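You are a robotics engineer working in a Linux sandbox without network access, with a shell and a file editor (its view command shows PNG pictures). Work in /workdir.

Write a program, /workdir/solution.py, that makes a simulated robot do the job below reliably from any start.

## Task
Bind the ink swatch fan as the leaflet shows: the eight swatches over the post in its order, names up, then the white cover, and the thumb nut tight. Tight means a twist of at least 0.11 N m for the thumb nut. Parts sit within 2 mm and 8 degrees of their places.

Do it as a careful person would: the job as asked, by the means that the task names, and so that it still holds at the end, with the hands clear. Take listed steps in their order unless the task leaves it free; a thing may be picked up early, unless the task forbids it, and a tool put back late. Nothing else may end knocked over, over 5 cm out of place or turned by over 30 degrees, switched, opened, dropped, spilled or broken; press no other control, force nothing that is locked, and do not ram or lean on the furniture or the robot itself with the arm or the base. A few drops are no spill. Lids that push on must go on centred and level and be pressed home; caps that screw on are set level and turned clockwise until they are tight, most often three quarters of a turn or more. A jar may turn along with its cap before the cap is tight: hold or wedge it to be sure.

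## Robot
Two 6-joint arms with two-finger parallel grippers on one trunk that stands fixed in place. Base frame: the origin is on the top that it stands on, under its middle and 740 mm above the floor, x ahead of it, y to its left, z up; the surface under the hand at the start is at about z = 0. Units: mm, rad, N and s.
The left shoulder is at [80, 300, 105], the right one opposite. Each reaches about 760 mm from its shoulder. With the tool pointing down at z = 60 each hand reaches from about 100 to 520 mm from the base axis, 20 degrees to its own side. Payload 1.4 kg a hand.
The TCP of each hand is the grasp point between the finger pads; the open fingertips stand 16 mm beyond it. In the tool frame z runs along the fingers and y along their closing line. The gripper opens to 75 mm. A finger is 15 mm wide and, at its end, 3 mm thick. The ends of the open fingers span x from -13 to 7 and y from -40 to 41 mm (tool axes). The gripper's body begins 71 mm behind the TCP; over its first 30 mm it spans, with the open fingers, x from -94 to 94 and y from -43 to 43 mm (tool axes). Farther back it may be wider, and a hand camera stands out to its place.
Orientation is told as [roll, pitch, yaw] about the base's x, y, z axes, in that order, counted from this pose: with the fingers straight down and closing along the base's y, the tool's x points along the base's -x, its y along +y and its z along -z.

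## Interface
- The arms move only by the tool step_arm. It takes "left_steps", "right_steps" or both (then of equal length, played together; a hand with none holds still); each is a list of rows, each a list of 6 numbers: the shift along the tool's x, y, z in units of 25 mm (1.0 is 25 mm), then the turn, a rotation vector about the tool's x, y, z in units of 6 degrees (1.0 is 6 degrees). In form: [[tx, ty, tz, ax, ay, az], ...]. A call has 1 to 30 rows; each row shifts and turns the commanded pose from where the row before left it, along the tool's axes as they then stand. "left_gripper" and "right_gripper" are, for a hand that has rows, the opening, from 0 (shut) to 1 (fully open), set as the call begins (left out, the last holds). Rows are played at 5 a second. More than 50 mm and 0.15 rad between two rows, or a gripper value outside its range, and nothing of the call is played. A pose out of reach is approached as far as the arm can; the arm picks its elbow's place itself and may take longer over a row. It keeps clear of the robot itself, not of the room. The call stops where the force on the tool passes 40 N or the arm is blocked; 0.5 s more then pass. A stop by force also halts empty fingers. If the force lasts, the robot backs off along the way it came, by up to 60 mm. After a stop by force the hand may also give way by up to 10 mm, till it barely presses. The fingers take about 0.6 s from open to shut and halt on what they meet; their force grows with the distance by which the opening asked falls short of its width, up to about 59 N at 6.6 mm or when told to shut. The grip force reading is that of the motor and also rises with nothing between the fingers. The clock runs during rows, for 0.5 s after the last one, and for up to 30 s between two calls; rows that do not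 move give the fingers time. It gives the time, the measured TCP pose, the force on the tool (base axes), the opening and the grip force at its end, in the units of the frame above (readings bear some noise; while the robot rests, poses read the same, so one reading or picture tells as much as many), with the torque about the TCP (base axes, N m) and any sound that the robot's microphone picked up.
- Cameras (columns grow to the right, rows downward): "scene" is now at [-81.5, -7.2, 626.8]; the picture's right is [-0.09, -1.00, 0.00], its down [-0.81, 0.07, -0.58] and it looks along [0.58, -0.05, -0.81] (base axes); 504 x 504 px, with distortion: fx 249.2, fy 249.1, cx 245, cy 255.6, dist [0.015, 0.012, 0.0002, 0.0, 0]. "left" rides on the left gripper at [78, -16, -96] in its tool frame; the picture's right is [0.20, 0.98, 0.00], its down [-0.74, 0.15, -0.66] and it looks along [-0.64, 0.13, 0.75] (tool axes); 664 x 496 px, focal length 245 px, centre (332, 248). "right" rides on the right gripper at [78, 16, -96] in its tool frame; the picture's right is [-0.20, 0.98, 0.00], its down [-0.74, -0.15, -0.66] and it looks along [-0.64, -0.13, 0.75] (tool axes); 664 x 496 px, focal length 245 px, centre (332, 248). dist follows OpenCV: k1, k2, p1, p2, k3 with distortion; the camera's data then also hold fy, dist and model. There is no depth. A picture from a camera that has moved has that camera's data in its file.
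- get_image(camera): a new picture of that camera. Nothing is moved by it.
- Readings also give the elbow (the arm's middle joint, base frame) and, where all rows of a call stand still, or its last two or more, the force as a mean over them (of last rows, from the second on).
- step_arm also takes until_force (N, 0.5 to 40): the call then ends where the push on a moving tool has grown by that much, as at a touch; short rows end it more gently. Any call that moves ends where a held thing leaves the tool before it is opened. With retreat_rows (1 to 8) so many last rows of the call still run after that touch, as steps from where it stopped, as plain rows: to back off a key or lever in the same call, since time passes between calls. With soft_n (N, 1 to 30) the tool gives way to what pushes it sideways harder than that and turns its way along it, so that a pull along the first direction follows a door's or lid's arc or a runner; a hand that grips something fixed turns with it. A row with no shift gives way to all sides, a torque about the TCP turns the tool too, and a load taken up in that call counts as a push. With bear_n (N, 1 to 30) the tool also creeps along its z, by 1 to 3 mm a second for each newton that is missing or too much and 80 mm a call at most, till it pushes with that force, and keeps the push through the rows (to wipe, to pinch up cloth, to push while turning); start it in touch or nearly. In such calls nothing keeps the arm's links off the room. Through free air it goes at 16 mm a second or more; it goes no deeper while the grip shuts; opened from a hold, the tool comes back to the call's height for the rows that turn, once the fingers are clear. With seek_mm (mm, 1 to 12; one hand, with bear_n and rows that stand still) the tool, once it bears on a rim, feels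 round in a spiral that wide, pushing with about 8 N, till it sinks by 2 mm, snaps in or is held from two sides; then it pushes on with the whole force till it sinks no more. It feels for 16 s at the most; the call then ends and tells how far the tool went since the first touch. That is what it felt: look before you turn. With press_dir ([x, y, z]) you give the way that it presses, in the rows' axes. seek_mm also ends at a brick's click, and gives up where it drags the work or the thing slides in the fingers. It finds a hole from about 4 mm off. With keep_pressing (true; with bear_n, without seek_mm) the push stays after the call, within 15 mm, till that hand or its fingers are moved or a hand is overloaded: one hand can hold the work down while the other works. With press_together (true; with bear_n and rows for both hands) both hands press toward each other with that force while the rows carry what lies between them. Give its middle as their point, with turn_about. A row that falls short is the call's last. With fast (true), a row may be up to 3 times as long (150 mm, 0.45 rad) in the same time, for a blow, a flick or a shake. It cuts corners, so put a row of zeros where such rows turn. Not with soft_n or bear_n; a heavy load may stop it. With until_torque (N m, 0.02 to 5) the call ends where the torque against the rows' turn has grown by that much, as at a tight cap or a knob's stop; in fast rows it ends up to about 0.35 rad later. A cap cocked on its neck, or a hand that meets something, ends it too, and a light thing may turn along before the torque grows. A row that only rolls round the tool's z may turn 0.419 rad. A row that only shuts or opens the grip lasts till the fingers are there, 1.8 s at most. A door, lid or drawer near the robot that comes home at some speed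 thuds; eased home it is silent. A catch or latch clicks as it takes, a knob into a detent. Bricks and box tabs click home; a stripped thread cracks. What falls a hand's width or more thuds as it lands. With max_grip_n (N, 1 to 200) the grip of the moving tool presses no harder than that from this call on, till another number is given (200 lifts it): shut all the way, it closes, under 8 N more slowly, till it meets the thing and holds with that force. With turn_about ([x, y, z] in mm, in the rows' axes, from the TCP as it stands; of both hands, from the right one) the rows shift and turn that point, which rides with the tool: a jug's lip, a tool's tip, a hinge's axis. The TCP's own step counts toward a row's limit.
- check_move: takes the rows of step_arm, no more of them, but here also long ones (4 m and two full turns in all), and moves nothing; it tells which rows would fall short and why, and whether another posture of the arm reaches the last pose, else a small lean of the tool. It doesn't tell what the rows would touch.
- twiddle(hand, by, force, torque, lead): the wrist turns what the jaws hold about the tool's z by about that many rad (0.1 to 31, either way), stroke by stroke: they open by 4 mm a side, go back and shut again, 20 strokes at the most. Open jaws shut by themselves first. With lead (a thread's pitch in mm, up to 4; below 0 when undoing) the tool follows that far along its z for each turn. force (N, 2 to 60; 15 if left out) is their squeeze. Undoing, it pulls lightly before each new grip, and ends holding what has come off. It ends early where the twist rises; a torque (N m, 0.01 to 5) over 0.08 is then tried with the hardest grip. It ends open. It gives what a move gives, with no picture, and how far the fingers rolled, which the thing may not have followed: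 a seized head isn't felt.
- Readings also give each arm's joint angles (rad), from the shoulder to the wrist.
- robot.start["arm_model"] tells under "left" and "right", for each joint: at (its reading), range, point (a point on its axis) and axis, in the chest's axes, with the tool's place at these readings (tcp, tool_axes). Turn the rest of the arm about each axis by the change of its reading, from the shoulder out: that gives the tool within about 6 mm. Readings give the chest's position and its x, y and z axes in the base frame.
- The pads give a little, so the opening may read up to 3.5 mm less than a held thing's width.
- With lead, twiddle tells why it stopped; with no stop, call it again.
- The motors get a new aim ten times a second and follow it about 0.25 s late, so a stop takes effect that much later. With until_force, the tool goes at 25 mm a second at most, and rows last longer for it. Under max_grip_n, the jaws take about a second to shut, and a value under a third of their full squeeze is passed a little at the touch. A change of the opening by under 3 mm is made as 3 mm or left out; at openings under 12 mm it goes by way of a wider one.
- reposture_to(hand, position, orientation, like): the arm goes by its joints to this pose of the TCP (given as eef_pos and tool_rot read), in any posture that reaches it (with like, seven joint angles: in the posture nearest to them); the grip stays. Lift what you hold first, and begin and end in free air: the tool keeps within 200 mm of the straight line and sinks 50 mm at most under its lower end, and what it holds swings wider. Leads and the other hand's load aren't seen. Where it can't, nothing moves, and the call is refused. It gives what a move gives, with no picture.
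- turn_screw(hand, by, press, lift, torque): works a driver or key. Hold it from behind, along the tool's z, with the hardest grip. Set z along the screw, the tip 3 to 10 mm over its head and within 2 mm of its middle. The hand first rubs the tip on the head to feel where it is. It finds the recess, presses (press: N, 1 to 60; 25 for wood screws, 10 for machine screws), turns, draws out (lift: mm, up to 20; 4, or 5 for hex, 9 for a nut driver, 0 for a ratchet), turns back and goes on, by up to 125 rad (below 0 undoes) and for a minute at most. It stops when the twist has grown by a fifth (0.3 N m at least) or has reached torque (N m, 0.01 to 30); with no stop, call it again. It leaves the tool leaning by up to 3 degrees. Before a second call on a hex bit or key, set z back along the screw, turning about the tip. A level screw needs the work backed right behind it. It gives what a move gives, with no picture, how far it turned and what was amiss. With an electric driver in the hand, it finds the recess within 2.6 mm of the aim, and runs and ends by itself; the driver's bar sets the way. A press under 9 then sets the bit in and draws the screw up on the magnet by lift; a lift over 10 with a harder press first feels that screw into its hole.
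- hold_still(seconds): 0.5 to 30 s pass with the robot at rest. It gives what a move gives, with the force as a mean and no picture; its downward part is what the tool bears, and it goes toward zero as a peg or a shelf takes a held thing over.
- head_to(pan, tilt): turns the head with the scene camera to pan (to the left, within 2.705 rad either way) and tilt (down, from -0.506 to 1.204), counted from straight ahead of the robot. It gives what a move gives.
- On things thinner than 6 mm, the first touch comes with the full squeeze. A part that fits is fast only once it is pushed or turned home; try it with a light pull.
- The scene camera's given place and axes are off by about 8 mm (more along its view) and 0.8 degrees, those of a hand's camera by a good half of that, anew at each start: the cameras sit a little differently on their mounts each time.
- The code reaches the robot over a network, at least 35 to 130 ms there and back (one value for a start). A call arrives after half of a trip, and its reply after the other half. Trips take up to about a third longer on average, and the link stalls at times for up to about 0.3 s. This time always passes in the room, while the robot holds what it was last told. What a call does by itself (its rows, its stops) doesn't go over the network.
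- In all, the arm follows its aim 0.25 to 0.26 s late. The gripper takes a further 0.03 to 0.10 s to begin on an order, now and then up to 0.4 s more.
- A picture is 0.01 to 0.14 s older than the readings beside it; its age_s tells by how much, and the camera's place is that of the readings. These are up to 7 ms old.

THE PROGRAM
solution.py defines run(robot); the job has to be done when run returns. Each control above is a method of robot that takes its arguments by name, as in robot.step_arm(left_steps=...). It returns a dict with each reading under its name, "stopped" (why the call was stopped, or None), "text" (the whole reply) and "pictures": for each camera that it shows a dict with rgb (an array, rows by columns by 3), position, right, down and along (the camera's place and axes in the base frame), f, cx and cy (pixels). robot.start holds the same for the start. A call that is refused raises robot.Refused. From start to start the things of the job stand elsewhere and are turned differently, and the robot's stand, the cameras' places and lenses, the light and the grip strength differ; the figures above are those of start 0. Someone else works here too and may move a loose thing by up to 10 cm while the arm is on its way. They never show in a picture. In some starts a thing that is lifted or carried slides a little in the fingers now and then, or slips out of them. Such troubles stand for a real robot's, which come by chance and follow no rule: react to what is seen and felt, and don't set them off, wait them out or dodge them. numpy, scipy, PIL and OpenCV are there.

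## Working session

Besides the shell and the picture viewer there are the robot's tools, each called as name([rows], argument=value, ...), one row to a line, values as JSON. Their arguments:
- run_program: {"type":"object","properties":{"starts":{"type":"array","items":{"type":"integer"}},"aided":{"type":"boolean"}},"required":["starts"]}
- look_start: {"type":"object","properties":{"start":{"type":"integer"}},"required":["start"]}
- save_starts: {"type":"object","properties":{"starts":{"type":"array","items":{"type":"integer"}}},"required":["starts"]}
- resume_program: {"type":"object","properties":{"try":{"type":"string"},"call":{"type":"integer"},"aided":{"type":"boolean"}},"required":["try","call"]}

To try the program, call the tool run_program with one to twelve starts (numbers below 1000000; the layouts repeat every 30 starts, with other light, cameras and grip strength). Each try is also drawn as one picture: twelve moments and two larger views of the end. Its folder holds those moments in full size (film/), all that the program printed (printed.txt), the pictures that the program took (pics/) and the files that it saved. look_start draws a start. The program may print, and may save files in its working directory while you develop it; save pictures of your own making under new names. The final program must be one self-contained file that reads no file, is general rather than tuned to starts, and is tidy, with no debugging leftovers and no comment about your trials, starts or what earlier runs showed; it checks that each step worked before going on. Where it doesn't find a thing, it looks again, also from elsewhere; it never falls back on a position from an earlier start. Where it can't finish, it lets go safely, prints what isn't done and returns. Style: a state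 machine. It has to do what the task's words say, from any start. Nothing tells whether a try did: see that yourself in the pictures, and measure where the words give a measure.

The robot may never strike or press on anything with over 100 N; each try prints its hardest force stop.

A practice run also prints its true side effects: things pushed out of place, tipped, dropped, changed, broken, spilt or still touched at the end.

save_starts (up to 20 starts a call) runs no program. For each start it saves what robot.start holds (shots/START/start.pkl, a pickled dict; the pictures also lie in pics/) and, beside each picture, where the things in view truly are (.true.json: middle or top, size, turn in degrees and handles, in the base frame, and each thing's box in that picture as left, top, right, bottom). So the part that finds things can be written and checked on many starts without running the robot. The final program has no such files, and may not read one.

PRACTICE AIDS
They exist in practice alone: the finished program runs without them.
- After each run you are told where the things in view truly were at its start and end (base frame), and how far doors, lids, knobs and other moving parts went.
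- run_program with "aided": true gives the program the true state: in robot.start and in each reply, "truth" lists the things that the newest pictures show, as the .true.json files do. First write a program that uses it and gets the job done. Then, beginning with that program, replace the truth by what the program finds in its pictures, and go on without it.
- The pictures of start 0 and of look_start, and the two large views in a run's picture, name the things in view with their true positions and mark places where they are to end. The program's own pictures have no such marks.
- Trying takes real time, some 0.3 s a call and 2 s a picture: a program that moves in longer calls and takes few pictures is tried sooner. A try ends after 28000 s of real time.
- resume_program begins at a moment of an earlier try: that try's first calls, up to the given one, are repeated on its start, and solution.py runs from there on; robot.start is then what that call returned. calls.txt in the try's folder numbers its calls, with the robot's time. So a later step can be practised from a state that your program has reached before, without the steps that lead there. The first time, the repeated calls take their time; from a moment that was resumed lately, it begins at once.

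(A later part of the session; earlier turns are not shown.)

```bash
cd /workdir; cat src/d_table.py
```

```text
# ---------------------------------------------------------------- what is on the table

PARTS = ORDER + ("nut",)
SURPRISE = floating(6, 1.5)                 # how far off a pose may be if its picture doesn't fit
ON_POST = spread(0.25, 0.25, 1, 0.2, 0.2, 0.1)
CLOSE_RANGE = 280.0
IN_HAND = spread(1.5, 0.3, 1.2, 0.5, 2, 0.5)    # a part between the pads, in the tool's axes
SLIPPED = spread(8, 0.5, 10, 8, 12, 1)
TILTED = spread(4, 4, 4, 10, 5, 4)              # a plate that rests on something, in its own axes
FOOTPRINT = grid(np.linspace(-0.48, 0.48, 13), np.linspace(-0.46, 0.46, 5), 0).reshape(-1, 3)
SLOPES = grid(0.7 * np.arange(-2, 3), 1.4 * np.arange(-2, 3), 0).reshape(-1, 3)


def pinched(held):
    """A held part's pose in the tool frame, centred between the pads and a plate squared to them."""
    frame = held.frame
    if held.name != "nut":
        side = frame[:3, 1] * np.sign(frame[1, 1])
        frame = nudge(frame, np.r_[0, 0, 0, np.cross(side, (0, 1, 0))])
    return shifted(frame, (0, -frame[1, 3], 0))


def looks_right(view, part, match, occluders=()):
    return match.agreement >= 0.6 and colour_share(view, part, occluders) > 0.5


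def refit(view, part, guesses, occluders):
    """Fit a part from several guesses at its pose and doubt: the best copy and its match, or None."""
    fits = []
    for frame, doubt in guesses:
        trial = part.at(frame, doubt)
        match_colours(view, [trial], doubt, False, occluders)
        match = fit_outlines(view, FIXED, [trial], 5, occluders)[1][part.name]
        the_other = (part.name in PALE and part.hole_known
                     and shows_print(view, trial, occluders) == (part.name == "cover"))
        if looks_right(view, trial, match, occluders) and not the_other:
            fits.append((trial, match))
            if match.agreement > 0.85 and match.count > 0.6 * len(part.shape.points):
                break
    return max(fits, key=lambda fit: fit[1].hits, default=None)


class Sighting:
    """A fit of a hand camera's pose, and of the landmarks in its view, to a picture."""

    def __init__(self, view, tool, doubt, surprise, table, occluders):
        view.carrier, self.surprise = tool, surprise
        self.things = [thing.at(thing.frame) for thing in table.landmarks()
                       if view.sees(carry(thing.frame, thing.shape.points)).sum() > 10]
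        landmarks = [thing for thing in self.things if thing.doubt is not ROUGHLY and not thing.leans]
        if surprise.any():
            match_colours(view, [thing for thing in landmarks if thing.doubt is not FIXED],
                          doubt + surprise, True, occluders)
        self.remaining, self.matches = fit_outlines(view, doubt + surprise, landmarks, 8, occluders, tool)
        self.carrier = view.carrier
        self.total = hits, count = np.sum([(0, 0)] + [(match.hits, match.count) for match in self.matches.values()], 0)
        self.share = hits / max(count, 80) - 0.03 * surprise.any()


class Table:
    """The board with its jig, the parts that lie loose and those that are bound."""

    def __init__(self, jig):
        self.place_jig(jig)
        self.loose, self.bound = {}, []
        self.nut = None         # once it is on the post
        self.scores = {}        # of the finds that await a closer look
        self.rejected = []      # finds that a closer look didn't bear out
        self.last_places = {}   # where each part was last seen or let go of

    def place_jig(self, jig):
        self.jig = flat_pose(*jig[:2, 3], BACK_TOP, yaw_of(jig))
        self.board = Thing("board", shifted(self.jig, (BOARD_TOP - BACK_TOP) * UP), lying(0.3, 0.05))
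        self.fixtures = [Thing(name, shifted(self.jig, (REST_TOP - BACK_TOP) * UP), FIXED)
                         for name in ("blocks", "bars")]
        self.back = Thing("back", self.jig, lying(0.2, 0.1))
        self.post = carry(self.jig, (HOLE_AT, 0, POST_TOP - BACK_TOP))

    @property
    def top(self):
        """The uppermost plate in the jig."""
        return self.bound[-1] if self.bound else self.back

    def solids(self):
        return [self.back, *self.bound, *self.loose.values()] + [self.nut] * bool(self.nut)

    def landmarks(self):
        return [self.board, *self.fixtures, self.top, *self.loose.values()] + [self.nut] * bool(self.nut)

    def behind_board(self, points):
        """How far points lie beyond the board's far edge, where the leaflet stands."""
        return (points - self.jig[:3, 3]) @ self.jig[:3, 1] * np.sign(self.jig[0, 1]) - BOARD_WIDTH / 2

    def heights(self, points, without=None):
        """The height of whatever stands at each point, with some room around it."""
        local = carry(inverse(self.jig), points)[..., :2]
        along, across = np.abs(local).T
        layers = [BOARD_TOP * ((along < BOARD_LENGTH / 2 + 2) & (across < BOARD_WIDTH / 2 + 2)),
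                  REST_TOP * (np.abs(local[:, None] - BARS) < BAR_SIZE / 2 + 2).all(2).any(1),
                  REST_TOP * ((np.abs(along - 55) < 12) & (across < 26)),
                  self.top.position[2] * ((along < 62) & (across < 21)),
                  POST_TOP * (np.hypot(local[:, 0] - HOLE_AT, across) < 7),
                  PIN_TOP * (np.hypot(local[:, 0] - PIN_AT[0], across - PIN_AT[1]) < 7),
                  np.clip((self.behind_board(points) - LEAFLET_GAP) / np.tan(LEAFLET_LEAN), 0, LEAFLET_HEIGHT)]
        layers += [thing.position[2] * thing.covers(points, 3)
                   for thing in self.loose.values() if thing.name != without]
        return np.max(layers, 0)

    def resting(self, name, places, yaw):
        """The poses in which a part comes to rest when it is let down at places, turned by a yaw."""
        size, spin = SHAPES[name].size, turn(yaw * UP)
        foot = FOOTPRINT * size * (0.1 if name == "nut" else 1)
        floor = self.heights((places[:, None] + foot @ spin.T).reshape(-1, 3), name).reshape(len(places), 1, -1)
        slopes = np.zeros((len(places), 1, 3))
        for step in (0.3, 0.1, 0.03):
            trials = slopes + step * SLOPES
            middles = (floor - trials @ foot.T).max(2) + 2 * (trials ** 2).sum(2)
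            slopes = np.take_along_axis(trials, middles.argmin(1)[:, None, None], 1)
        tops = (floor - slopes @ foot.T).max((1, 2)) + size[2]
        tilts = turn(np.cross(np.arctan(slopes[:, 0]), UP))
        return np.array([pose((*place[:2], top), spin @ tilt) for place, top, tilt in zip(places, tops, tilts)])

    def settle(self, part):
        """Level a part that lies level on the table, the board, its bars or the stack; tells whether it does."""
        floors = np.r_[0, BOARD_TOP, REST_TOP, self.heights(part.position[None], part.name)] + part.shape.size[2]
        floor = floors[np.abs(floors - part.position[2]).argmin()]
        lean, gap = (10, 4) if part.name == "nut" else (2.5, 1.5)
        level = tilt_of(part.frame) < np.radians(lean) and abs(floor - part.position[2]) < gap
        if level:
            part.frame = flat_pose(*part.position[:2], floor, yaw_of(part.frame))
        return level

    def find_missing(self, view):
        """Search a picture for the parts that aren't bound and whose places aren't known."""
        for name in sorted(PARTS[len(self.bound):], key=lambda name: name in PALE):
            if name in self.loose and self.loose[name].doubt is not ROUGHLY:
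                continue
            middle, reach = self.jig[:2, 3] - (48, 0), (222, 430)
            if name in self.last_places:
                middle, reach = self.last_places[name], (170, 170)
            height = (BOARD_TOP if name == "nut" else REST_TOP) + SHAPES[name].size[2]
            points = grid(*(np.arange(at - span, at + span, CELL) for at, span in zip(middle, reach)), height)
            taken = ([thing for thing in self.solids() if thing.name != name]
                     + [thing for thing in self.rejected if thing.name == name])
            score, frame = search_plane(view, name, points, taken)
            log("find", name, round(score, 2), frame[:2, 3])
            if score > self.scores.get(name, 0.3):
                self.scores[name] = score
                self.loose[name] = Thing(name, frame, ROUGHLY)

    def guesses(self, view, part):
        """The likeliest poses, with their doubts, at which a part may have come to rest near its place."""
        places = part.position + grid(*[np.arange(-70, 71, 10.0)] * 2, 0).reshape(-1, 3)
        turns = np.radians([0] if part.name == "nut" else np.arange(-45, 46, 7.5))
        frames = np.vstack([self.resting(part.name, places, yaw_of(part.frame) + by) for by in turns])
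        scores = rate_poses(view, part, frames)
        ends = frames[:, None, :3, 3] + np.array([[-50], [50]]) * frames[:, None, :3, 0]
        for _ in range(4):
            best = scores.argmax()
            scores[(np.linalg.norm(ends - ends[best], axis=2) < 15).all(1)] = -np.inf
            if tilt_of(frames[best]) < 0.01:
                yield frames[best], lying(5, 4)
            if part.name != "nut":
                yield frames[best], in_axes(frames[best], TILTED)

    def let_go(self, part):
        """Note that a part has left the fingers at a pose, and so lies about under that."""
        frame, = self.resting(part.name, part.position[None], yaw_of(part.frame))
        self.loose[part.name] = part.at(frame, ROUGHLY)
        self.last_places[part.name] = part.position

    def doubt(self, name):
        if name in self.loose:
            self.loose[name].doubt = ROUGHLY

    def reject(self, name):
        self.scores.pop(name, None)
        if name in self.loose:
            self.rejected.append(self.loose.pop(name))

    def swap_pale(self):
        """The grey swatch and the cover have been taken for each other."""
        places = [self.loose.pop(name, None) for name in PALE]
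        for name, place in zip(PALE[::-1], places):
            self.last_places.pop(name, None)
            if place and name in PARTS[len(self.bound):]:
                self.loose[name] = Thing(name, place.frame, ROUGHLY)
                self.scores[name] = 1.0

    def scene_view(self, picture):
        """A later scene picture, lined up on the board."""
        view = View(picture)
        view.balance(self.board, self.solids())
        fit_outlines(view, floating(8, 0.8), [self.board.at(self.board.frame)], 8, self.solids())
        return view

    def accept(self, view, seat):
        """Count a part as bound if a picture shows it at its place."""
        is_nut = seat.name == "nut"
        seen = seat.at(shifted(seat.frame, 5 * is_nut * UP), ON_POST if is_nut else lying(1, 1))
        _, matches = fit_outlines(view, FIXED, [seen], 5)
        shift, turned = np.split(twist_between(seat.frame, seen.frame), 2)
        log("accept", matches[seat.name].hits, matches[seat.name].count, colour_share(view, seen), is_nut or shows_print(view, seen), shift, np.degrees(turned))
        match = matches[seat.name]
        if not (match.hits > 0.5 * max(match.count, 50) and colour_share(view, seen) > (0.5 if is_nut else 0.85)
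                and np.linalg.norm(shift[:2]) < 2.5 and abs(turned[2]) < np.radians(4)):
            return False
        if is_nut:
            self.nut = seen
            return True
        if shows_print(view, seen) != (seat.name != "cover"):
            return False
        # A plate that is perched on the post or a pin leaves the outline of the one under it in view.
        rival = refit(view, seat, self.guesses(view, seat), ())
        log("rival", rival and (rival[1].hits, round(np.abs(rival[0].corners() - seen.corners()).max(), 1)))
        if rival and rival[1].hits > match.hits + 10 and np.abs(rival[0].corners() - seen.corners()).max() > 9:
            return False
        seat.frame = flat_pose(*seen.position[:2], seat.position[2], yaw_of(seen.frame))
        self.bound.append(seat)
        return True

    def observe(self, arm):
        """Take a hand picture and fit to it the load, the arm's error and the things in view."""
        view = arm.view()
        doubt = arm.error.advance(arm.joints)
        view.carrier = arm.tool
        view.balance(self.board, self.solids() + arm.loads)
        if arm.held:
            self.fit_load(arm, view)
        occluders = self.solids() + arm.loads
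        fits = []
        for surprise in (0 * SURPRISE, SURPRISE):
            fits.append(Sighting(view, arm.tool, doubt, surprise, self, occluders))
            if fits[-1].share > 0.9:
                break
        best = max(fits, key=lambda fit: fit.share)
        view.carrier = best.carrier
        view.debug = dict(total=best.total, matches=best.matches, innovation=twist_between(arm.tool, view.carrier), tries=len(fits), things=best.things, joints=arm.joints, twist=twist_between(arm.read_pose, view.carrier), remaining=best.remaining, doubt=doubt, holes={})
        if best.share < 0.5:
            return view
        view.seen.add("table")
        arm.error.learn(twist_between(arm.read_pose, view.carrier), doubt, best.surprise, best.remaining)
        for thing in best.things:
            match = best.matches.get(thing.name, Match(thing.shape))
            if self.nut and thing.name == "nut" and looks_right(view, thing, match):
                self.nut.frame = flat_pose(*self.post[:2], thing.position[2], 0)
                view.seen.add("nut")
            elif thing.name in self.loose and np.linalg.norm(thing.position - view.eye) < CLOSE_RANGE:
                self.update(view, thing, match, occluders)
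        if "mixed up" in view.seen:
            self.swap_pale()
        return view

    def update(self, view, part, match, occluders):
        """Take in what a picture shows at a loose part's place."""
        stored = self.loose[part.name]
        if not looks_right(view, part, match, occluders):
            in_view = find_edges(view, stored, 1, () if stored.doubt is ROUGHLY else occluders)[0]
            if len(in_view) < 0.5 * stored.shape.rim.sum() or stored.shape.ends[in_view].sum() < 10:
                return
            part, match = refit(view, stored, self.guesses(view, stored), occluders) or (None, None)
            log("refit", stored.name, part and (match.hits, match.count, tw(twist_between(stored.frame, part.frame))))
        self.scores.pop(stored.name, None)
        if part:
            part.doubt = CLOSELY if self.settle(part) else ASKEW
        if stored.name != "nut":
            if part:
                self.read_face(view, part, occluders)
        elif not (part and part.doubt is CLOSELY):
            part = self.leaning_nut(view, stored) if len(self.bound) == len(ORDER) else None
        if not part:
            return self.doubt(stored.name)
        self.loose[part.name] = part
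        view.seen.add(part.name)
        if part.hole_known:
            self.last_places[part.name] = part.position

    def leaning_nut(self, view, nut):
        """A stand-in for a nut that shows its colour but doesn't lie level; None if it isn't there."""
        middle = brass_patch(view, nut.position - NUT_HEAD / 2 * UP)
        if middle is None:
            return None
        ring = np.pad(round_edge(0, NUT_RADIUS + 3, 1, 36)[0], ((0, 0), (0, 1)))
        for _ in range(2):
            heights = self.heights(middle + ring, "nut")
            if not nut.leans:
                sight = middle - view.eye
                middle = view.eye + sight * (heights.min() + NUT_RADIUS - view.eye[2]) / sight[2]
        slope = (heights - heights.mean()) @ ring
        return nut.at(flat_pose(*middle + NUT_HEAD / 2 * UP, np.arctan2(slope[1], slope[0])), LEANING)

    @staticmethod
    def read_face(view, plate, occluders):
        """Make sure that a swatch shows its name and the cover none, and weigh up the hole's end."""
        printed = shows_print(view, plate, occluders)
        view.debug["holes"][plate.name] = (printed, round(float(hole_evidence(view, plate, occluders)), 2))
        if plate.hole_known or printed == (plate.name != "cover"):
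            clue = plate.hole_clue + hole_evidence(view, plate, occluders)
            plate.hole_clue = min(abs(clue), 1.0)
            if clue < 0:
                plate.frame = plate.frame @ HALF_TURN
        elif plate.name in PALE and printed == (plate.name == "cover"):
            view.seen.add("mixed up")

    @staticmethod
    def fit_load(arm, view):
        """Fit the held part, which may have slid or tipped between the pads."""
        close, tool = view.with_fingers(), view.carrier
        if arm.held.leans:
            if brass_patch(close, carry(tool @ arm.held.frame, -NUT_HEAD / 2 * UP)) is not None:
                view.seen.add("load")
            return

        def fit(frame, doubt, reach):
            load = arm.held.at(frame, doubt)
            return load, fit_outlines(close, FIXED, [load], reach)[1][load.name]

        for slipped in (False, True):
            guess = arm.held.at(tool @ (arm.held.frame if slipped else pinched(arm.held)))
            doubt = in_axes(tool, IN_HAND)
            if slipped:
                slip = in_axes(tool if guess.name == "nut" else guess.frame, SLIPPED)
                match_colours(close, [guess], slip, False)
                doubt = doubt + slip / 9
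            load, match = fit(guess.frame, doubt, 5)
            if not match.shows_bore:
                # A plate's end has an upper and a lower edge; the hole tells which one was matched.
                for other in [fit(load.frame @ pose((along, 0, 0)), doubt, 2) for along in (-2.5, 2.5)]:
                    if other[1].shows_bore and other[1].hits > match.hits - 4:
                        load, match = other
            view.load_match = match.hits, match.count, bool(match.shows_bore), round(float(colour_share(close, load)), 2)
            if looks_right(close, load, match):
                arm.held.frame = inverse(close.carrier) @ load.frame
                view.seen.add("load")
                return


def survey(picture):
    """Map the table from a scene picture; None if the jig isn't in it."""
    view = View(picture)
    ahead = grid(np.arange(260.0, 380.0, 8), np.arange(-100.0, 100.0, 8), BOARD_TOP).reshape(-1, 3)
    view.board_colour = lit_colour(view.sample(view.project(ahead)))
    score, frame = search_plane(view, "back", grid(np.arange(140, 500, CELL), np.arange(-260, 260, CELL), BACK_TOP))
    if score < 0.3:
        return None
    back = Thing("back", frame, lying(3, 3))
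    fit_outlines(view, FIXED, [back], 2)
    table = Table(back.frame)
    view.balance(table.board, [back])
    table.find_missing(view)
    for part in table.loose.values():
        part.doubt = lying(3, 3)
        fit_outlines(view, FIXED, [part], 3, table.solids())
    board = table.board.at(table.board.frame, lying(4, 2))
    parts = [thing.at(thing.frame, lying(5, 3)) for thing in table.loose.values()]
    things = [board, back, *parts]
    _, matches = fit_outlines(view, spread(0.02, 0.02, 12, 0.6, 0.6, 0.01), things, 5, things)
    table.place_jig(board.frame)
    for part in parts:
        part.doubt = ABOUT if part.name != "nut" and matches[part.name].agreement > 0.7 else ROUGHLY
        table.loose[part.name] = part
    return table
```

```bash
cd /workdir; cat src/e_plan.py
```

```text
# ---------------------------------------------------------------- planning

TRAVEL_HEIGHT = 63.0        # of the fingertips and the load, over the post
THREADING_HOLD = 40.0       # where along a plate it is held for threading: beside its hole
PLAY, TIGHT_PLAY = 14.0, 7.0    # by how much the fingers open beyond a part
CRAMPED = 0.05              # what counts as the margin of a grasp with little room beside the fingers
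DRAGGING_OPENING, DRAG = 12.0, 35.0
OPEN_BOARD = np.array([-80.0, 0.0])     # the free place before the jig, counted from it
PITCHES = np.radians([0, -8, -15, -22, -29])
NUT_PITCHES = np.radians([0, -4, -8, -12])
CARRYING_PITCHES = np.radians([0, -15, -29, 15, 29])
ALL_ROUND = np.radians(np.arange(0, 360, 15))
FINGER_ENDS = np.array([(x, y, 16.0) for x in (-4.2, 7) for y in (-20, 20)])


def clear_opening(name, play=PLAY):
    return grip_width(name) + play


@functools.lru_cache(maxsize=None)
def gripper_points(width, opening):
    """Points on the gripper's underside, from shut on a width to an opening."""
    fingers = [(x, side * y, z) for z in np.arange(16, -63, -6.0) for side in (1, -1)
               for x in np.linspace(-4.2 - 0.9 * (16 - z), 7 + 0.1 * (16 - z), 2 + int((16 - z) / 8))
               for y in (width / 2 + 1, opening / 2 + 3 + 0.25 * (16 - z))]
    body = grid(np.linspace(-98, 98, 17), np.linspace(-66, 66, 12), -60).reshape(-1, 3)
    return np.vstack([fingers, body])


def raised(tool, held=None):
    """The pose lifted to the height at which the hand travels."""
    points = carry(tool, FINGER_ENDS if held is None else np.vstack([FINGER_ENDS, held.corners()]))
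    return shifted(tool, max(TRAVEL_HEIGHT - points[:, 2].min(), 0) * UP)


def setting_down(held, place):
    """The tool's pose that holds a part just over its place on the board, with the fingers' ends level."""
    tool = place @ inverse(pinched(held))
    lowest = min(carry(tool, FINGER_ENDS)[:, 2].min() - 1, carry(tool, held.corners())[:, 2].min())
    return shifted(tool, max(BOARD_TOP - lowest, 0) * UP)


class Grasp:
    """A way for an arm to hold a part; yaw, pitch and the place along it are in the part's frame.

    A level grasp shuts the fingers on a level line, though the plate's sides lie at different heights.
    """

    def __init__(self, arm, yaw, pitch, along, play=PLAY, level=False):
        self.arm, self.pitch, self.along, self.play, self.level = arm, pitch, along, play, level
        self.key = (arm.side, yaw, pitch, along, play, level)
        self.spin = turn(yaw * UP) @ turn((0, pitch, 0)) @ TOOL_DOWN

    def seen_as(self, part):
        """The frame in which the grasp is made: the part's, or that levelled to its lower side."""
        roll = roll_of(part.frame) * self.level
        return part.frame @ pose(rotation=turn((-roll, 0, 0))) @ pose(-abs(np.sin(roll)) * PLATE_WIDTH / 2 * UP)

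    def tool(self, part):
        """The tool's pose on a part, with the fingers' ends a little past its middle."""
        middle = NUT_HEAD / 2 if part.name == "nut" else thickness(part.name) / 2
        return self.seen_as(part) @ pose((self.along, 0, -middle) - self.spin @ (TIP - 3.2 * UP), self.spin)


class Planner:
    """Chooses how to take a part and, if need be, where to lay it out for a better hold."""

    def __init__(self, table, arms):
        self.table, self.arms = table, arms
        self.setbacks = collections.Counter()       # by part and grasp

    def reach_down(self, grasp, part):
        """The tool's pose for a grasp, as deep as what lies under the part lets the fingers go.

        Also gives the room that is left under the fingers' ends; below 0 if they stand short.
        """
        tool = grasp.tool(part)
        ends = carry(tool, FINGER_ENDS * (1, grip_width(part.name) / PLATE_WIDTH, 1))
        room = (ends[:, 2] - self.table.heights(ends, part.name)).min()
        return shifted(tool, max(-room, 0) * UP), room

    def clear(self, tool, name, opening=None):
        """Whether the hand touches nothing at a pose, but for the named part."""
        opening = opening or clear_opening(name)
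        points = carry(tool, gripper_points(min(grip_width(name), opening), opening))
        return (points[:, 2] > self.table.heights(points, name) - 1.5).all()

    def lookout(self, point, variant):
        """An arm and a pose from which its camera sees a point; each variant gives another view."""
        jig, options = self.table.jig, []
        limits = np.array([BOARD_LENGTH / 2 + 30, BOARD_WIDTH / 2, 0])
        on_board = np.clip(carry(inverse(jig), point), -limits, limits)
        for share, arm, back, pitch in itertools.product((1, 0.8, 0.6), self.arms, (0, 50, 100), PITCHES):
            point = np.r_[carry(jig, share * on_board)[:2], (105, 80, 130)[variant]]
            tool = shifted(arm.pointing(point, pitch, (0, 0.9, -0.9)[variant]), back * arm.pointing(point)[:3, 0])
            margin = arm.solve(tool)[1]
            score = min(margin, 0.2) + 0.2 * pitch - 0.001 * back + 1e-5 * arm.outside * point[1]
            options.append(((margin > 0.02 and self.clear(tool, "red"), share, score), arm, tool))
        return max(options, key=lambda option: option[0])[1:]

    def around_post(self, arm, pitch, roll, height):
        """The tool's pose with the fingertips at a height on the post's axis, turned about that by a roll."""
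        tips = np.r_[self.table.post[:2], height]
        return pose(tips, turn(roll * UP) @ arm.pointing(tips, pitch)[:3, :3]) @ pose(-TIP)

    def roll_range(self, grasp):
        """The least and the greatest roll that a hand can take with the nut on the post."""
        def furthest(rolls):
            free = [grasp.arm.solve(self.around_post(grasp.arm, grasp.pitch, roll, POST_TOP))[1] > 0.08
                    for roll in rolls]
            return rolls[max(np.argmin(free + [False]) - 1, 0)]

        return [furthest(side * np.arange(0.6, 1.85, 0.1)) for side in (-1, 1)]

    def freedom(self, grasp, part):
        """The arm's margin to its limits at and over a grasp; below 0 if the hand would collide."""
        margin = grasp.arm.solve(grasp.tool(part))[1]
        if margin < 0:
            return margin
        tool = self.reach_down(grasp, part)[0]
        hold = -carry(inverse(grasp.seen_as(part)) @ tool, FINGER_ENDS)[:, 2].min()
        opening = clear_opening(part.name, grasp.play)
        if hold < 0.5 * part.shape.side or not self.clear(tool, part.name, opening):
            return -1.0
        if not self.clear(tool, part.name, opening + 8):
            margin = min(margin, CRAMPED)
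        return min(margin, grasp.arm.solve(raised(tool))[1])

    def seat(self, name):
        """A part at its place in the jig."""
        base = self.table.jig @ pose((HOLE_AT * (name == "nut"), 0, 0))
        top = self.table.top.position[2] + SHAPES[name].size[2]
        return Thing(name, flat_pose(*base[:2, 3], top, yaw_of(base)), lying(0.6, 0.6), 1.0)

    def threading_grasps(self, name):
        """Holds that keep the hole in the camera's view, with their margins at the post."""
        seat = self.seat(name)
        if name == "nut":
            for pitch in NUT_PITCHES:
                margins = {arm: min(arm.solve(self.around_post(arm, pitch, roll, height))[1]
                                    for roll in (-0.8, 0, 0.8) for height in (PIN_TOP, TRAVEL_HEIGHT + 5))
                           for arm in self.arms}
                if max(margins.values()) > 0.1:
                    break
            return [(margins[arm], Grasp(arm, yaw, pitch, 0)) for arm in self.arms for yaw in ALL_ROUND]
        grasps = [Grasp(arm, np.pi, pitch, THREADING_HOLD) for arm in self.arms for pitch in PITCHES]
        rated = [(min(grasp.arm.solve(tool)[1] for tool in (grasp.tool(seat), raised(grasp.tool(seat)))),
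                  grasp) for grasp in grasps]
        return [(margin, grasp) for margin, grasp in rated if margin > 0]

    def best(self, rated_grasps, part, least):
        """The grasp that suits a part best, of those with a margin of at least `least`."""
        best_score, best_grasp = -np.inf, None
        for margin, grasp in rated_grasps:
            if margin >= least:
                margin = min(margin, self.freedom(grasp, part))
            score = (min(margin, 0.25) - 0.25 * abs(grasp.pitch) - 0.001 * abs(grasp.along)
                     + 0.02 * grasp.play - 0.02 * grasp.level - 0.05 * self.setbacks[part.name, grasp.key])
            if margin >= least and score > best_score:
                best_score, best_grasp = score, grasp
        return best_grasp

    def free_places(self, name):
        """Poses at which a part can lie on the bare board, those nearest the jig first."""
        jig, (length, width, height) = self.table.jig, SHAPES[name].size
        outline = grid(np.linspace(-length / 2 - 3, length / 2 + 3, 11),
                       np.linspace(-width / 2 - 6, width / 2 + 6, 5), 0).reshape(-1, 3)
        inner = (np.abs(outline[:, :2]) < (0.45 * length, 0.45 * width)).all(1)
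        centres = carry(jig, grid(np.arange(-140, 141, 20.0), np.arange(-110, 111, 10.0), 0)).reshape(-1, 3)
        places = []
        for yaw in yaw_of(jig) + ALL_ROUND:
            points = centres[:, None] + outline @ turn(yaw * UP).T
            heights = self.table.heights(points.reshape(-1, 3), name).reshape(len(centres), -1)
            free = (heights <= BOARD_TOP).all(1) & (heights[:, inner] == BOARD_TOP).all(1)
            places += [flat_pose(*centre[:2], BOARD_TOP + height, yaw) for centre in centres[free]]
        return sorted(places, key=lambda place: np.linalg.norm(place[:2, 3] - jig[:2, 3] - OPEN_BOARD))

    def place_for(self, arm):
        """A free place where an arm can lay down its load as it holds it, or None."""
        for place in self.free_places(arm.held.name):
            tool = setting_down(arm.held, place)
            if arm.solve(tool)[1] > 0.1 and self.clear(tool, arm.held.name):
                return place
        return None

    def plan(self, part, in_the_way=False):
        """A grasp and where to lay the part out, or None for straight to the post; else None."""
        threading = self.threading_grasps(part.name)
        yaws = ALL_ROUND if part.name == "nut" and not part.leans else (0, np.pi)
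        holds = [0] if part.name == "nut" else (0, -20, 20, -35, 35, -49, 49)
        levels = (False, True) if abs(roll_of(part.frame)) > np.radians(4) else (False,)
        carrying = [Grasp(*choice) for choice in itertools.product(
            self.arms, yaws, CARRYING_PITCHES, holds, (PLAY, TIGHT_PLAY), levels)]
        carrying = [(self.freedom(grasp, part), grasp) for grasp in carrying]
        for least in (0.15, 0.08, 0.03):
            grasp = not (part.leans or in_the_way) and self.best(threading, part, least)
            if grasp:
                return grasp, None
            if any(max([0] + [margin for margin, _ in rated]) < least for rated in (threading, carrying)):
                continue
            for place in self.free_places(part.name):
                laid = part.at(place)
                grasp = self.best(threading, laid, least) and self.best(carrying, laid, least)
                if grasp:
                    return grasp, place
        return None

    def make_room(self, part):
        """The name of a neighbour that keeps a part from being taken, and a plan to move it; or None."""
        loose = self.table.loose
        outline = carry(part.frame, part.shape.points)
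        for other in [thing for thing in loose.values() if thing is not part and thing.covers(outline, 25).any()]:
            del loose[other.name]
            helps = self.plan(part)
            loose[other.name] = other
            plan = helps and self.plan(other, in_the_way=True)
            if plan:
                return other.name, plan
        return None

    def drag(self, part):
        """A way to drag a part by its top out of a place where it can't be taken: (arm, from, to), or None."""
        outline = carry(part.frame, part.shape.points[part.shape.rim] * (0.9, 0.8, 1) - part.shape.size[2] * UP)
        before = np.maximum(self.table.heights(outline, part.name), outline[:, 2])
        options = []
        for index, heading in enumerate(ALL_ROUND[::2]):
            shift = DRAG * turn((yaw_of(part.frame) + heading) * UP)[:, 0]
            shares = np.linspace(0, 1, 8)
            if any((self.table.heights(outline + share * shift, part.name) > before + 1).any() for share in shares):
                continue
            inwards = -np.linalg.norm((part.position + shift - self.table.jig[:3, 3])[:2] - OPEN_BOARD) / 500
            for arm, pitch, roll in itertools.product(self.arms, PITCHES[::2], (0, 0.9, -0.9)):
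                start = arm.pointing(part.position, pitch, roll) @ pose(-TIP)
                start = shifted(start, (part.position[2] - carry(start, FINGER_ENDS)[:, 2].min()) * UP)
                end = shifted(start, shift)
                margin = min(arm.solve(tool)[1] for tool in (raised(start), start, end))
                if margin > 0.05 and all(self.clear(shifted(start, share * shift), part.name, DRAGGING_OPENING)
                                         for share in shares):
                    score = min(margin, 0.2) + 0.2 * pitch + inwards - 0.1 * self.setbacks[part.name, index]
                    options.append((score, index, arm, start, end))
        if not options:
            return None
        _, index, *choice = max(options, key=lambda option: option[0])
        self.setbacks[part.name, index] += 1
        return choice
```

```bash
cd /workdir; cat src/f_job.py
```

```text
# ---------------------------------------------------------------- the job

GRIP_FORCE = 25.0
TURNING_FORCE = 35.0    # the pads slip on the nut at well over the twist asked for
SNUG, TIGHT = 0.09, 0.16    # N m beyond the wrist's friction; the task asks for 0.11
THREAD_PITCH = 1.0
PRESS_DEPTH = 3.0       # how far a command goes into a surface to keep a light push on it
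MAX_ATTEMPTS, MAX_TOUCHES, MAX_STROKES = 12, 14, 30
HEAD_POSES = ((0.0, 0.95), (0.45, 0.95), (-0.45, 0.95), (0.0, 0.7))
LOOKOUTS = ((-30, -190), (40, -150), (30, 220), (-40, 160))     # from the jig
FAR_LOOKOUTS = ((-110, 0), (40, 0), (-90, -300), (70, -300), (70, 320), (-90, 320))


class Job:
    """A state machine: each state is a method that returns the next one, or None at the end."""

    def __init__(self, robot):
        self.robot = robot
        self.arms = [Arm(robot, "left"), Arm(robot, "right")]
        self.arm = self.arms[0]     # the one at work
        self.table = self.planner = self.grasp = self.place = None
        self.in_the_way = None      # a part that is being moved to make room for the next one
        self.attempts = dict.fromkeys(PARTS, 0)
        self.strokes = []           # the wrist's twist as read along each stroke on the nut
        self.tight = False

    @property
    def name(self):
        """The part at hand."""
        return self.in_the_way or PARTS[len(self.table.bound)]

    @property
    def part(self):
        return self.table.loose.get(self.name)

    def attempt(self):
        """Count another attempt at the part at hand; False when there have been too many."""
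        self.attempts[self.name] += 1
        return self.attempts[self.name] <= MAX_ATTEMPTS

    def step(self, state):
        try:
            return state()
        except (Interrupted, self.robot.Refused) as reason:
            print(f"{state.__name__}: {reason}")
            if state == self.give_up:
                return self.report
            return self.recover if self.table and self.attempt() else self.give_up

    # ------------------------------------------------------------ moves and looks

    def travel(self, arm, tool, **options):
        """Go up, across and down to a pose, with the other arm out of the way."""
        for other in self.arms:
            if other is not arm and np.linalg.norm(other.tool[:2, 3] - tool[:2, 3]) < 330:
                self.park(other)
        self.arm = arm
        arm.arrive(raised(arm.tool, arm.held), raised(tool, arm.held), tool, **options)

    def park(self, arm):
        """Raise a hand and draw it back, at most a little beyond its end of the board."""
        beyond = self.table.jig[1, 3] * arm.outside + BOARD_LENGTH / 2 + 130 if self.table else 0
        home = arm.pointing(np.array([280, np.clip(beyond, 330, 440) * arm.outside, 200]), PITCHES[2])
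        if np.linalg.norm(arm.tool[:3, 3] - home[:3, 3]) > 30:
            arm.move(shifted(raised(arm.tool), 15 * UP), home, step=35)

    def look_at(self, point, variant=0):
        """Look at a point on the table with a hand camera; other variants look from elsewhere."""
        arm, tool = self.planner.lookout(point, variant)
        self.travel(arm, tool, opening=FULL_OPENING)
        return self.table.observe(arm)

    def look_from_above(self):
        for arm in self.arms:
            self.park(arm)
        return self.robot.get_image(camera="scene")["pictures"]["scene"]

    def check_load(self):
        """Look at the held part; interrupts the state if it is gone or can't be made out."""
        if not (self.arm.holds() and any("load" in self.table.observe(self.arm).seen for _ in range(2))):
            raise Interrupted(f"the {self.name} part isn't as it was in the fingers")

    def release(self):
        self.arm.grip(clear_opening(self.name))
        self.arm.held = None
        self.arm.move(raised(self.arm.tool))

    def on_post(self, bottom, aim=(0, 0, 0)):
        """The tool's pose that holds the load level around the post, its underside at a height."""
        held, seat = self.arm.held, self.planner.seat(self.name).frame
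        seat = shifted(seat, aim + (bottom + held.shape.size[2] - seat[2, 3]) * UP)
        if self.name == "nut":
            seat = flat_pose(*seat[:3, 3], yaw_of(self.arm.pointing(seat[:3, 3]) @ held.frame))
        return seat @ inverse(held.frame)

    def miss(self):
        """Where the load's hole opens, counted from the top of the post."""
        load = self.arm.loads[0]
        mouth = carry(load.frame, (HOLE_AT * (load.name != "nut"), 0, -load.shape.size[2]))
        return mouth - self.table.post

    # ------------------------------------------------------------ finding things

    def survey(self):
        """Map the table with the scene camera."""
        for pan, tilt in HEAD_POSES:
            self.robot.head_to(pan=pan, tilt=tilt)
            self.table = survey(self.look_from_above())
            if self.table:
                self.planner = Planner(self.table, self.arms)
                return self.calibrate
        return self.give_up

    def calibrate(self):
        """Look over the board with both hands, which shows how far their readings are off."""
        for offset in LOOKOUTS:
            self.table.find_missing(self.look_at(self.table.jig[:3, 3] + (*offset, 0)))
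        return self.locate

    def locate(self):
        """Make sure that a hand camera has seen the next part and which end has the hole."""
        for variant in range(3):
            if self.part is None or self.part.known:
                break
            self.look_at(self.part.position, variant)
        if self.part and self.part.known:
            return self.plan
        self.table.reject(self.name)
        return self.search

    def search(self):
        """Look for a part that isn't where it was: from above, then with the hands."""
        if not self.attempt():
            return self.give_up
        self.table.find_missing(self.table.scene_view(self.look_from_above()))
        for offset in LOOKOUTS + FAR_LOOKOUTS:
            if self.part:
                return self.locate
            self.table.find_missing(self.look_at(self.table.jig[:3, 3] + (*offset, 0)))
        self.table.rejected.clear()
        self.table.last_places.pop(self.name, None)
        return self.locate

    # ------------------------------------------------------------ carrying

    def plan(self):
        """Choose a grasp, and a place to lay the part out if it can't go straight to the post."""
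        if self.in_the_way:
            self.in_the_way = None
            return self.locate
        if not self.attempt():
            return self.give_up
        plan = self.planner.plan(self.part)
        if plan is None:
            self.in_the_way, plan = self.planner.make_room(self.part) or (None, None)
        if plan is None:
            return self.drag
        self.grasp, self.place = plan
        log("plan", self.name, self.grasp.arm.side, round(np.degrees(self.grasp.pitch)), self.grasp.along, self.grasp.play, self.grasp.level, None if self.place is None else (self.place[:3, 3], round(np.degrees(yaw_of(self.place)))))
        return self.pick

    def pick(self):
        """Bring the fingers beside the part, shut them and lift it."""
        arm, planned = self.grasp.arm, self.part
        normal = planned.frame[:3, 2]
        self.planner.setbacks[self.name, self.grasp.key] += 1
        self.travel(arm, shifted(self.planner.reach_down(self.grasp, planned)[0], 22 * normal),
                    opening=clear_opening(self.name, self.grasp.play))
        for approach in range(5):
            seen = self.name in self.table.observe(arm).seen
            if not seen:
                self.table.doubt(self.name)
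            if not (seen and self.part.resembles(planned)):
                arm.move(raised(arm.tool))
                return self.locate
            tool, room = self.planner.reach_down(self.grasp, self.part)
            miss = twist_between(arm.tool, shifted(tool, 5 * normal))
            if np.linalg.norm(miss[:3]) < 2.2 and np.linalg.norm(miss[3:]) < 0.015:
                break
            arm.arrive(shifted(tool, 5 * normal))
        else:
            raise Interrupted(f"the hand doesn't get to the {self.name} part")
        arm.sink(shifted(tool, -PRESS_DEPTH * (room < 0.5) * UP))
        arm.grip(0, rows=5, max_grip_n=GRIP_FORCE)
        log("grip", approach, arm.opening, arm.reading("grasp_force"), tw(twist_between(tool, arm.tool)))
        part = self.table.loose.pop(self.name)
        arm.held = part.at(inverse(arm.tool) @ part.frame)
        if arm.holds():
            arm.move(shifted(arm.tool, 25 * UP), step=10)
        self.check_load()
        self.planner.setbacks[self.name, self.grasp.key] -= 1
        log("in hand", arm.held.frame[:3, 3])
        return self.thread if self.place is None else self.lay_out

    def drag(self):
        """Drag a part that can't be taken where it lies towards the open board, with a light push on its top."""
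        way = self.planner.drag(self.part)
        log("drag", way and (way[0].side, way[1][:3, 3], way[2][:3, 3]))
        if way:
            arm, start, end = way
            self.travel(arm, shifted(start, 20 * UP), opening=DRAGGING_OPENING)
            if self.name in self.table.observe(arm).seen:
                arm.arrive(shifted(start, 8 * UP))
                arm.sink(shifted(start, -2 * PRESS_DEPTH * UP))
                arm.move(shifted(end, -2 * PRESS_DEPTH * UP), step=3)
                log("dragged", arm.tool[:3, 3] - end[:3, 3], arm.reading("ft_force"))
                self.part.frame = shifted(self.part.frame, (arm.tool - start)[:3, 3] * (1, 1, 0))
            arm.move(raised(arm.tool))
        self.table.doubt(self.name)
        return self.locate

    def lay_out(self):
        """Lay the part down on the board, to take it again by a better hold."""
        arm = self.arm
        self.travel(arm, shifted(setting_down(arm.held, self.place), 12 * UP))
        self.table.observe(arm)
        if not arm.holds():
            raise Interrupted(f"the {self.name} part is no longer in the fingers")
        arm.sink(setting_down(arm.held, self.place))
        self.table.let_go(arm.held.at(self.place))
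        self.release()
        self.table.observe(arm)
        log("laid", self.part and self.part.known, self.part and tw(twist_between(self.place, self.part.frame)))
        return self.locate

    def recover(self):
        """After a stop or a slip: go on with what the hand still holds, or else look for it."""
        arm = self.arm
        if self.table.nut:
            arm.grip(clear_opening("nut"))
            arm.held = None
            arm.move(raised(arm.tool))
            return self.regrip
        if arm.held:
            arm.grip(0, rows=4)
        if arm.holds():
            arm.move(raised(arm.tool, arm.held), step=10)
            if "load" in self.table.observe(arm).seen and self.place is None:
                return self.thread
            self.place = self.planner.place_for(arm)
            return self.give_up if self.place is None else self.lay_out
        near_post = arm.held and not self.in_the_way and np.linalg.norm(self.miss()[:2]) < 15
        if arm.held and not near_post:
            self.table.let_go(arm.loads[0])
        self.release()
        return self.confirm if near_post else self.locate

    # ------------------------------------------------------------ binding

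    def thread(self):
        """Let the hole down on the post in light touches till it slips over."""
        arm, is_nut = self.arm, self.name == "nut"
        self.travel(arm, self.on_post(POST_TOP + 9))
        self.check_load()
        bias = np.zeros(3)
        for touch in range(MAX_TOUCHES):
            sweep = 0.25 * np.sqrt(max(touch - 3, 0)) * np.array([np.cos(2.4 * touch), np.sin(2.4 * touch), 0])
            aim = bias + sweep
            if arm.solve(self.on_post(POST_TOP))[1] < 0:
                break
            for _ in range(3):
                arm.arrive(self.on_post(POST_TOP + 4, aim))
                if np.linalg.norm((self.miss() - aim)[:2]) < 1.0:
                    break
            arm.sink(self.on_post(POST_TOP - 7, aim), step=1)
            if -4 < self.miss()[2] < -1.5 and not is_nut:
                arm.sink(self.on_post(POST_TOP - 10, aim), step=1)
            self.check_load()
            miss, lean = self.miss(), tilt_of(arm.loads[0].frame)
            log("touch", miss, "aim", aim, round(np.degrees(lean), 1), arm.reading("ft_force"), arm.held.frame[:3, 3])
            if miss[2] < (-2 if is_nut else -3.5):
                if np.linalg.norm(miss[:2]) < 3 and (is_nut or lean < np.radians(3)):
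                    return self.start_nut if is_nut else self.lower
            elif abs(miss[2]) < 2:
                # The part rests on the post, so its seen height tells how deep the camera misjudges it.
                ray = self.table.post - arm.camera[:3, 3]
                bias += 0.6 * (np.clip(ray * miss[2] / ray[2], -2, 2) - bias)
        self.place = self.planner.place_for(arm)
        return self.give_up if self.place is None else self.lay_out

    def lower(self):
        """Guide the plate down between the pins and let it go just over the stack."""
        arm, stack = self.arm, self.table.top.position[2]
        low = self.on_post(stack)
        arm.sink(shifted(low, (stack + 1 - carry(low, FINGER_ENDS)[:, 2].min()) * UP), step=3)
        self.check_load()
        log("lowered", self.miss()[:2], tw(twist_between(self.planner.seat(self.name).frame, arm.loads[0].frame)), arm.reading("ft_force"))
        if tilt_of(arm.loads[0].frame) > np.radians(5):
            raise Interrupted(f"the {self.name} part is caught on a pin")
        self.release()
        return self.confirm

    def confirm(self):
        """See that the part lies at its place on the post."""
        seat = self.planner.seat(self.name)
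        for variant in range(3):
            view = self.look_at(seat.position, variant) if variant else self.table.observe(self.arm)
            if self.table.accept(view, seat):
                log("bound", tw(twist_between(self.table.jig, seat.frame)))
                return self.regrip if self.table.nut else self.locate
        self.table.let_go(seat)
        return self.locate

    def start_nut(self):
        """The nut has caught on the thread; from here on it is turned and never lifted."""
        nut = self.arm.loads[0]
        self.table.nut = nut.at(flat_pose(*self.table.post[:2], nut.position[2], 0), ON_POST)
        self.arm.held = None
        self.arm.grip(0, rows=1, max_grip_n=TURNING_FORCE)
        return self.turn_nut

    def turn_nut(self):
        """One clockwise stroke under a light push, cut short when the twist shows the nut tight.

        It also ends when the pads begin to roll off a nut that has stopped turning.
        """
        arm, post = self.arm, self.table.post
        start = arm.tool
        room = wrap(yaw_of(start) - yaw_of(arm.pointing(post))) - self.planner.roll_range(self.grasp)[0]
        angles = np.linspace(0, room, 2 + int(room / 0.125))
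        idle = np.median(sum(self.strokes[:4], []) or [0.1])
        self.strokes.append([])
        for section in np.array_split(angles, 1 + len(angles) // 7):
            arm.follow([pose(post - (PRESS_DEPTH + THREAD_PITCH * angle / (2 * np.pi)) * UP,
                             turn(-angle * UP)) @ shifted(start, -post) for angle in section])
            self.strokes[-1].append(arm.reading("torque")[2])
            twists = np.array(sum(self.strokes[-3:], [])) - idle
            self.tight = (twists > TIGHT).sum() >= 2
            if self.tight or twists.max() > SNUG and np.linalg.norm((arm.tool - start)[:2, 3]) > 2:
                break
        log("stroke", round(room, 2), self.strokes[-1], arm.opening, arm.tool[:3, 3] - post, "idle", round(idle, 3))
        self.table.nut.frame = shifted(self.table.nut.frame, -THREAD_PITCH * section[-1] / (2 * np.pi) * UP)
        arm.grip(clear_opening("nut") + 8, rows=2)
        return self.regrip

    def regrip(self):
        """Turn the open hand back and look at the nut: it is done, or is taken for another stroke."""
        arm, nut = self.arm, self.table.nut
        last_roll = self.planner.roll_range(self.grasp)[1]

        def around(roll, lift=0.0):
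            return self.planner.around_post(arm, self.grasp.pitch, roll, nut.position[2] - 6 + lift)

        if np.linalg.norm(arm.tool[:3, 3] - around(0)[:3, 3]) > 12:
            self.travel(arm, around(0, 20), opening=clear_opening("nut") + 8)
        roll = wrap(yaw_of(arm.tool) - yaw_of(around(0)))
        arm.follow([around(r, 3) for r in np.linspace(roll, last_roll, 3 + int((last_roll - roll) / 0.13))])
        arm.arrive(around(last_roll))
        seen = "nut" in self.table.observe(arm).seen
        gap = nut.position[2] - NUT_HEIGHT - self.table.top.position[2]
        log("nut", seen, round(gap, 1), arm.tool[:3, 3] - around(last_roll)[:3, 3])
        if seen and self.tight and gap < 2:
            return self.finish
        self.tight = False
        if len(self.strokes) >= MAX_STROKES:
            return self.give_up
        arm.grip(0, rows=4, max_grip_n=TURNING_FORCE)
        if abs(arm.opening - grip_width("nut")) > 3:
            raise Interrupted("the nut isn't between the fingers")
        return self.turn_nut

    # ------------------------------------------------------------ ending

    def finish(self):
        for arm in self.arms:
            self.park(arm)
        return self.report

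    def give_up(self):
        """Set down what is held, on the board or else on what lies under it, and take the hands away."""
        arm = self.arm
        if arm.holds():
            self.place = self.planner.place_for(arm)
            if self.place is None:
                corners = arm.loads[0].corners()
                drop = (corners[:, 2] - self.table.heights(corners)).min()
                arm.move(shifted(arm.tool, (3 - drop) * UP), step=5)
            else:
                self.travel(arm, setting_down(arm.held, self.place))
        arm.grip(FULL_OPENING)
        arm.held = None
        return self.finish

    def report(self):
        left = PARTS[len(self.table.bound):] if self.table else PARTS
        if self.tight:
            print("The fan is bound and its nut is tight.")
        elif self.table and self.table.nut:
            print("Not done: the nut is on the post, but not known to be tight.")
        else:
            print("Not done: these parts are not on the post:", ", ".join(left))


def run(robot):
    job = Job(robot)
    state = job.survey
    while state:
        state = job.step(state)
```

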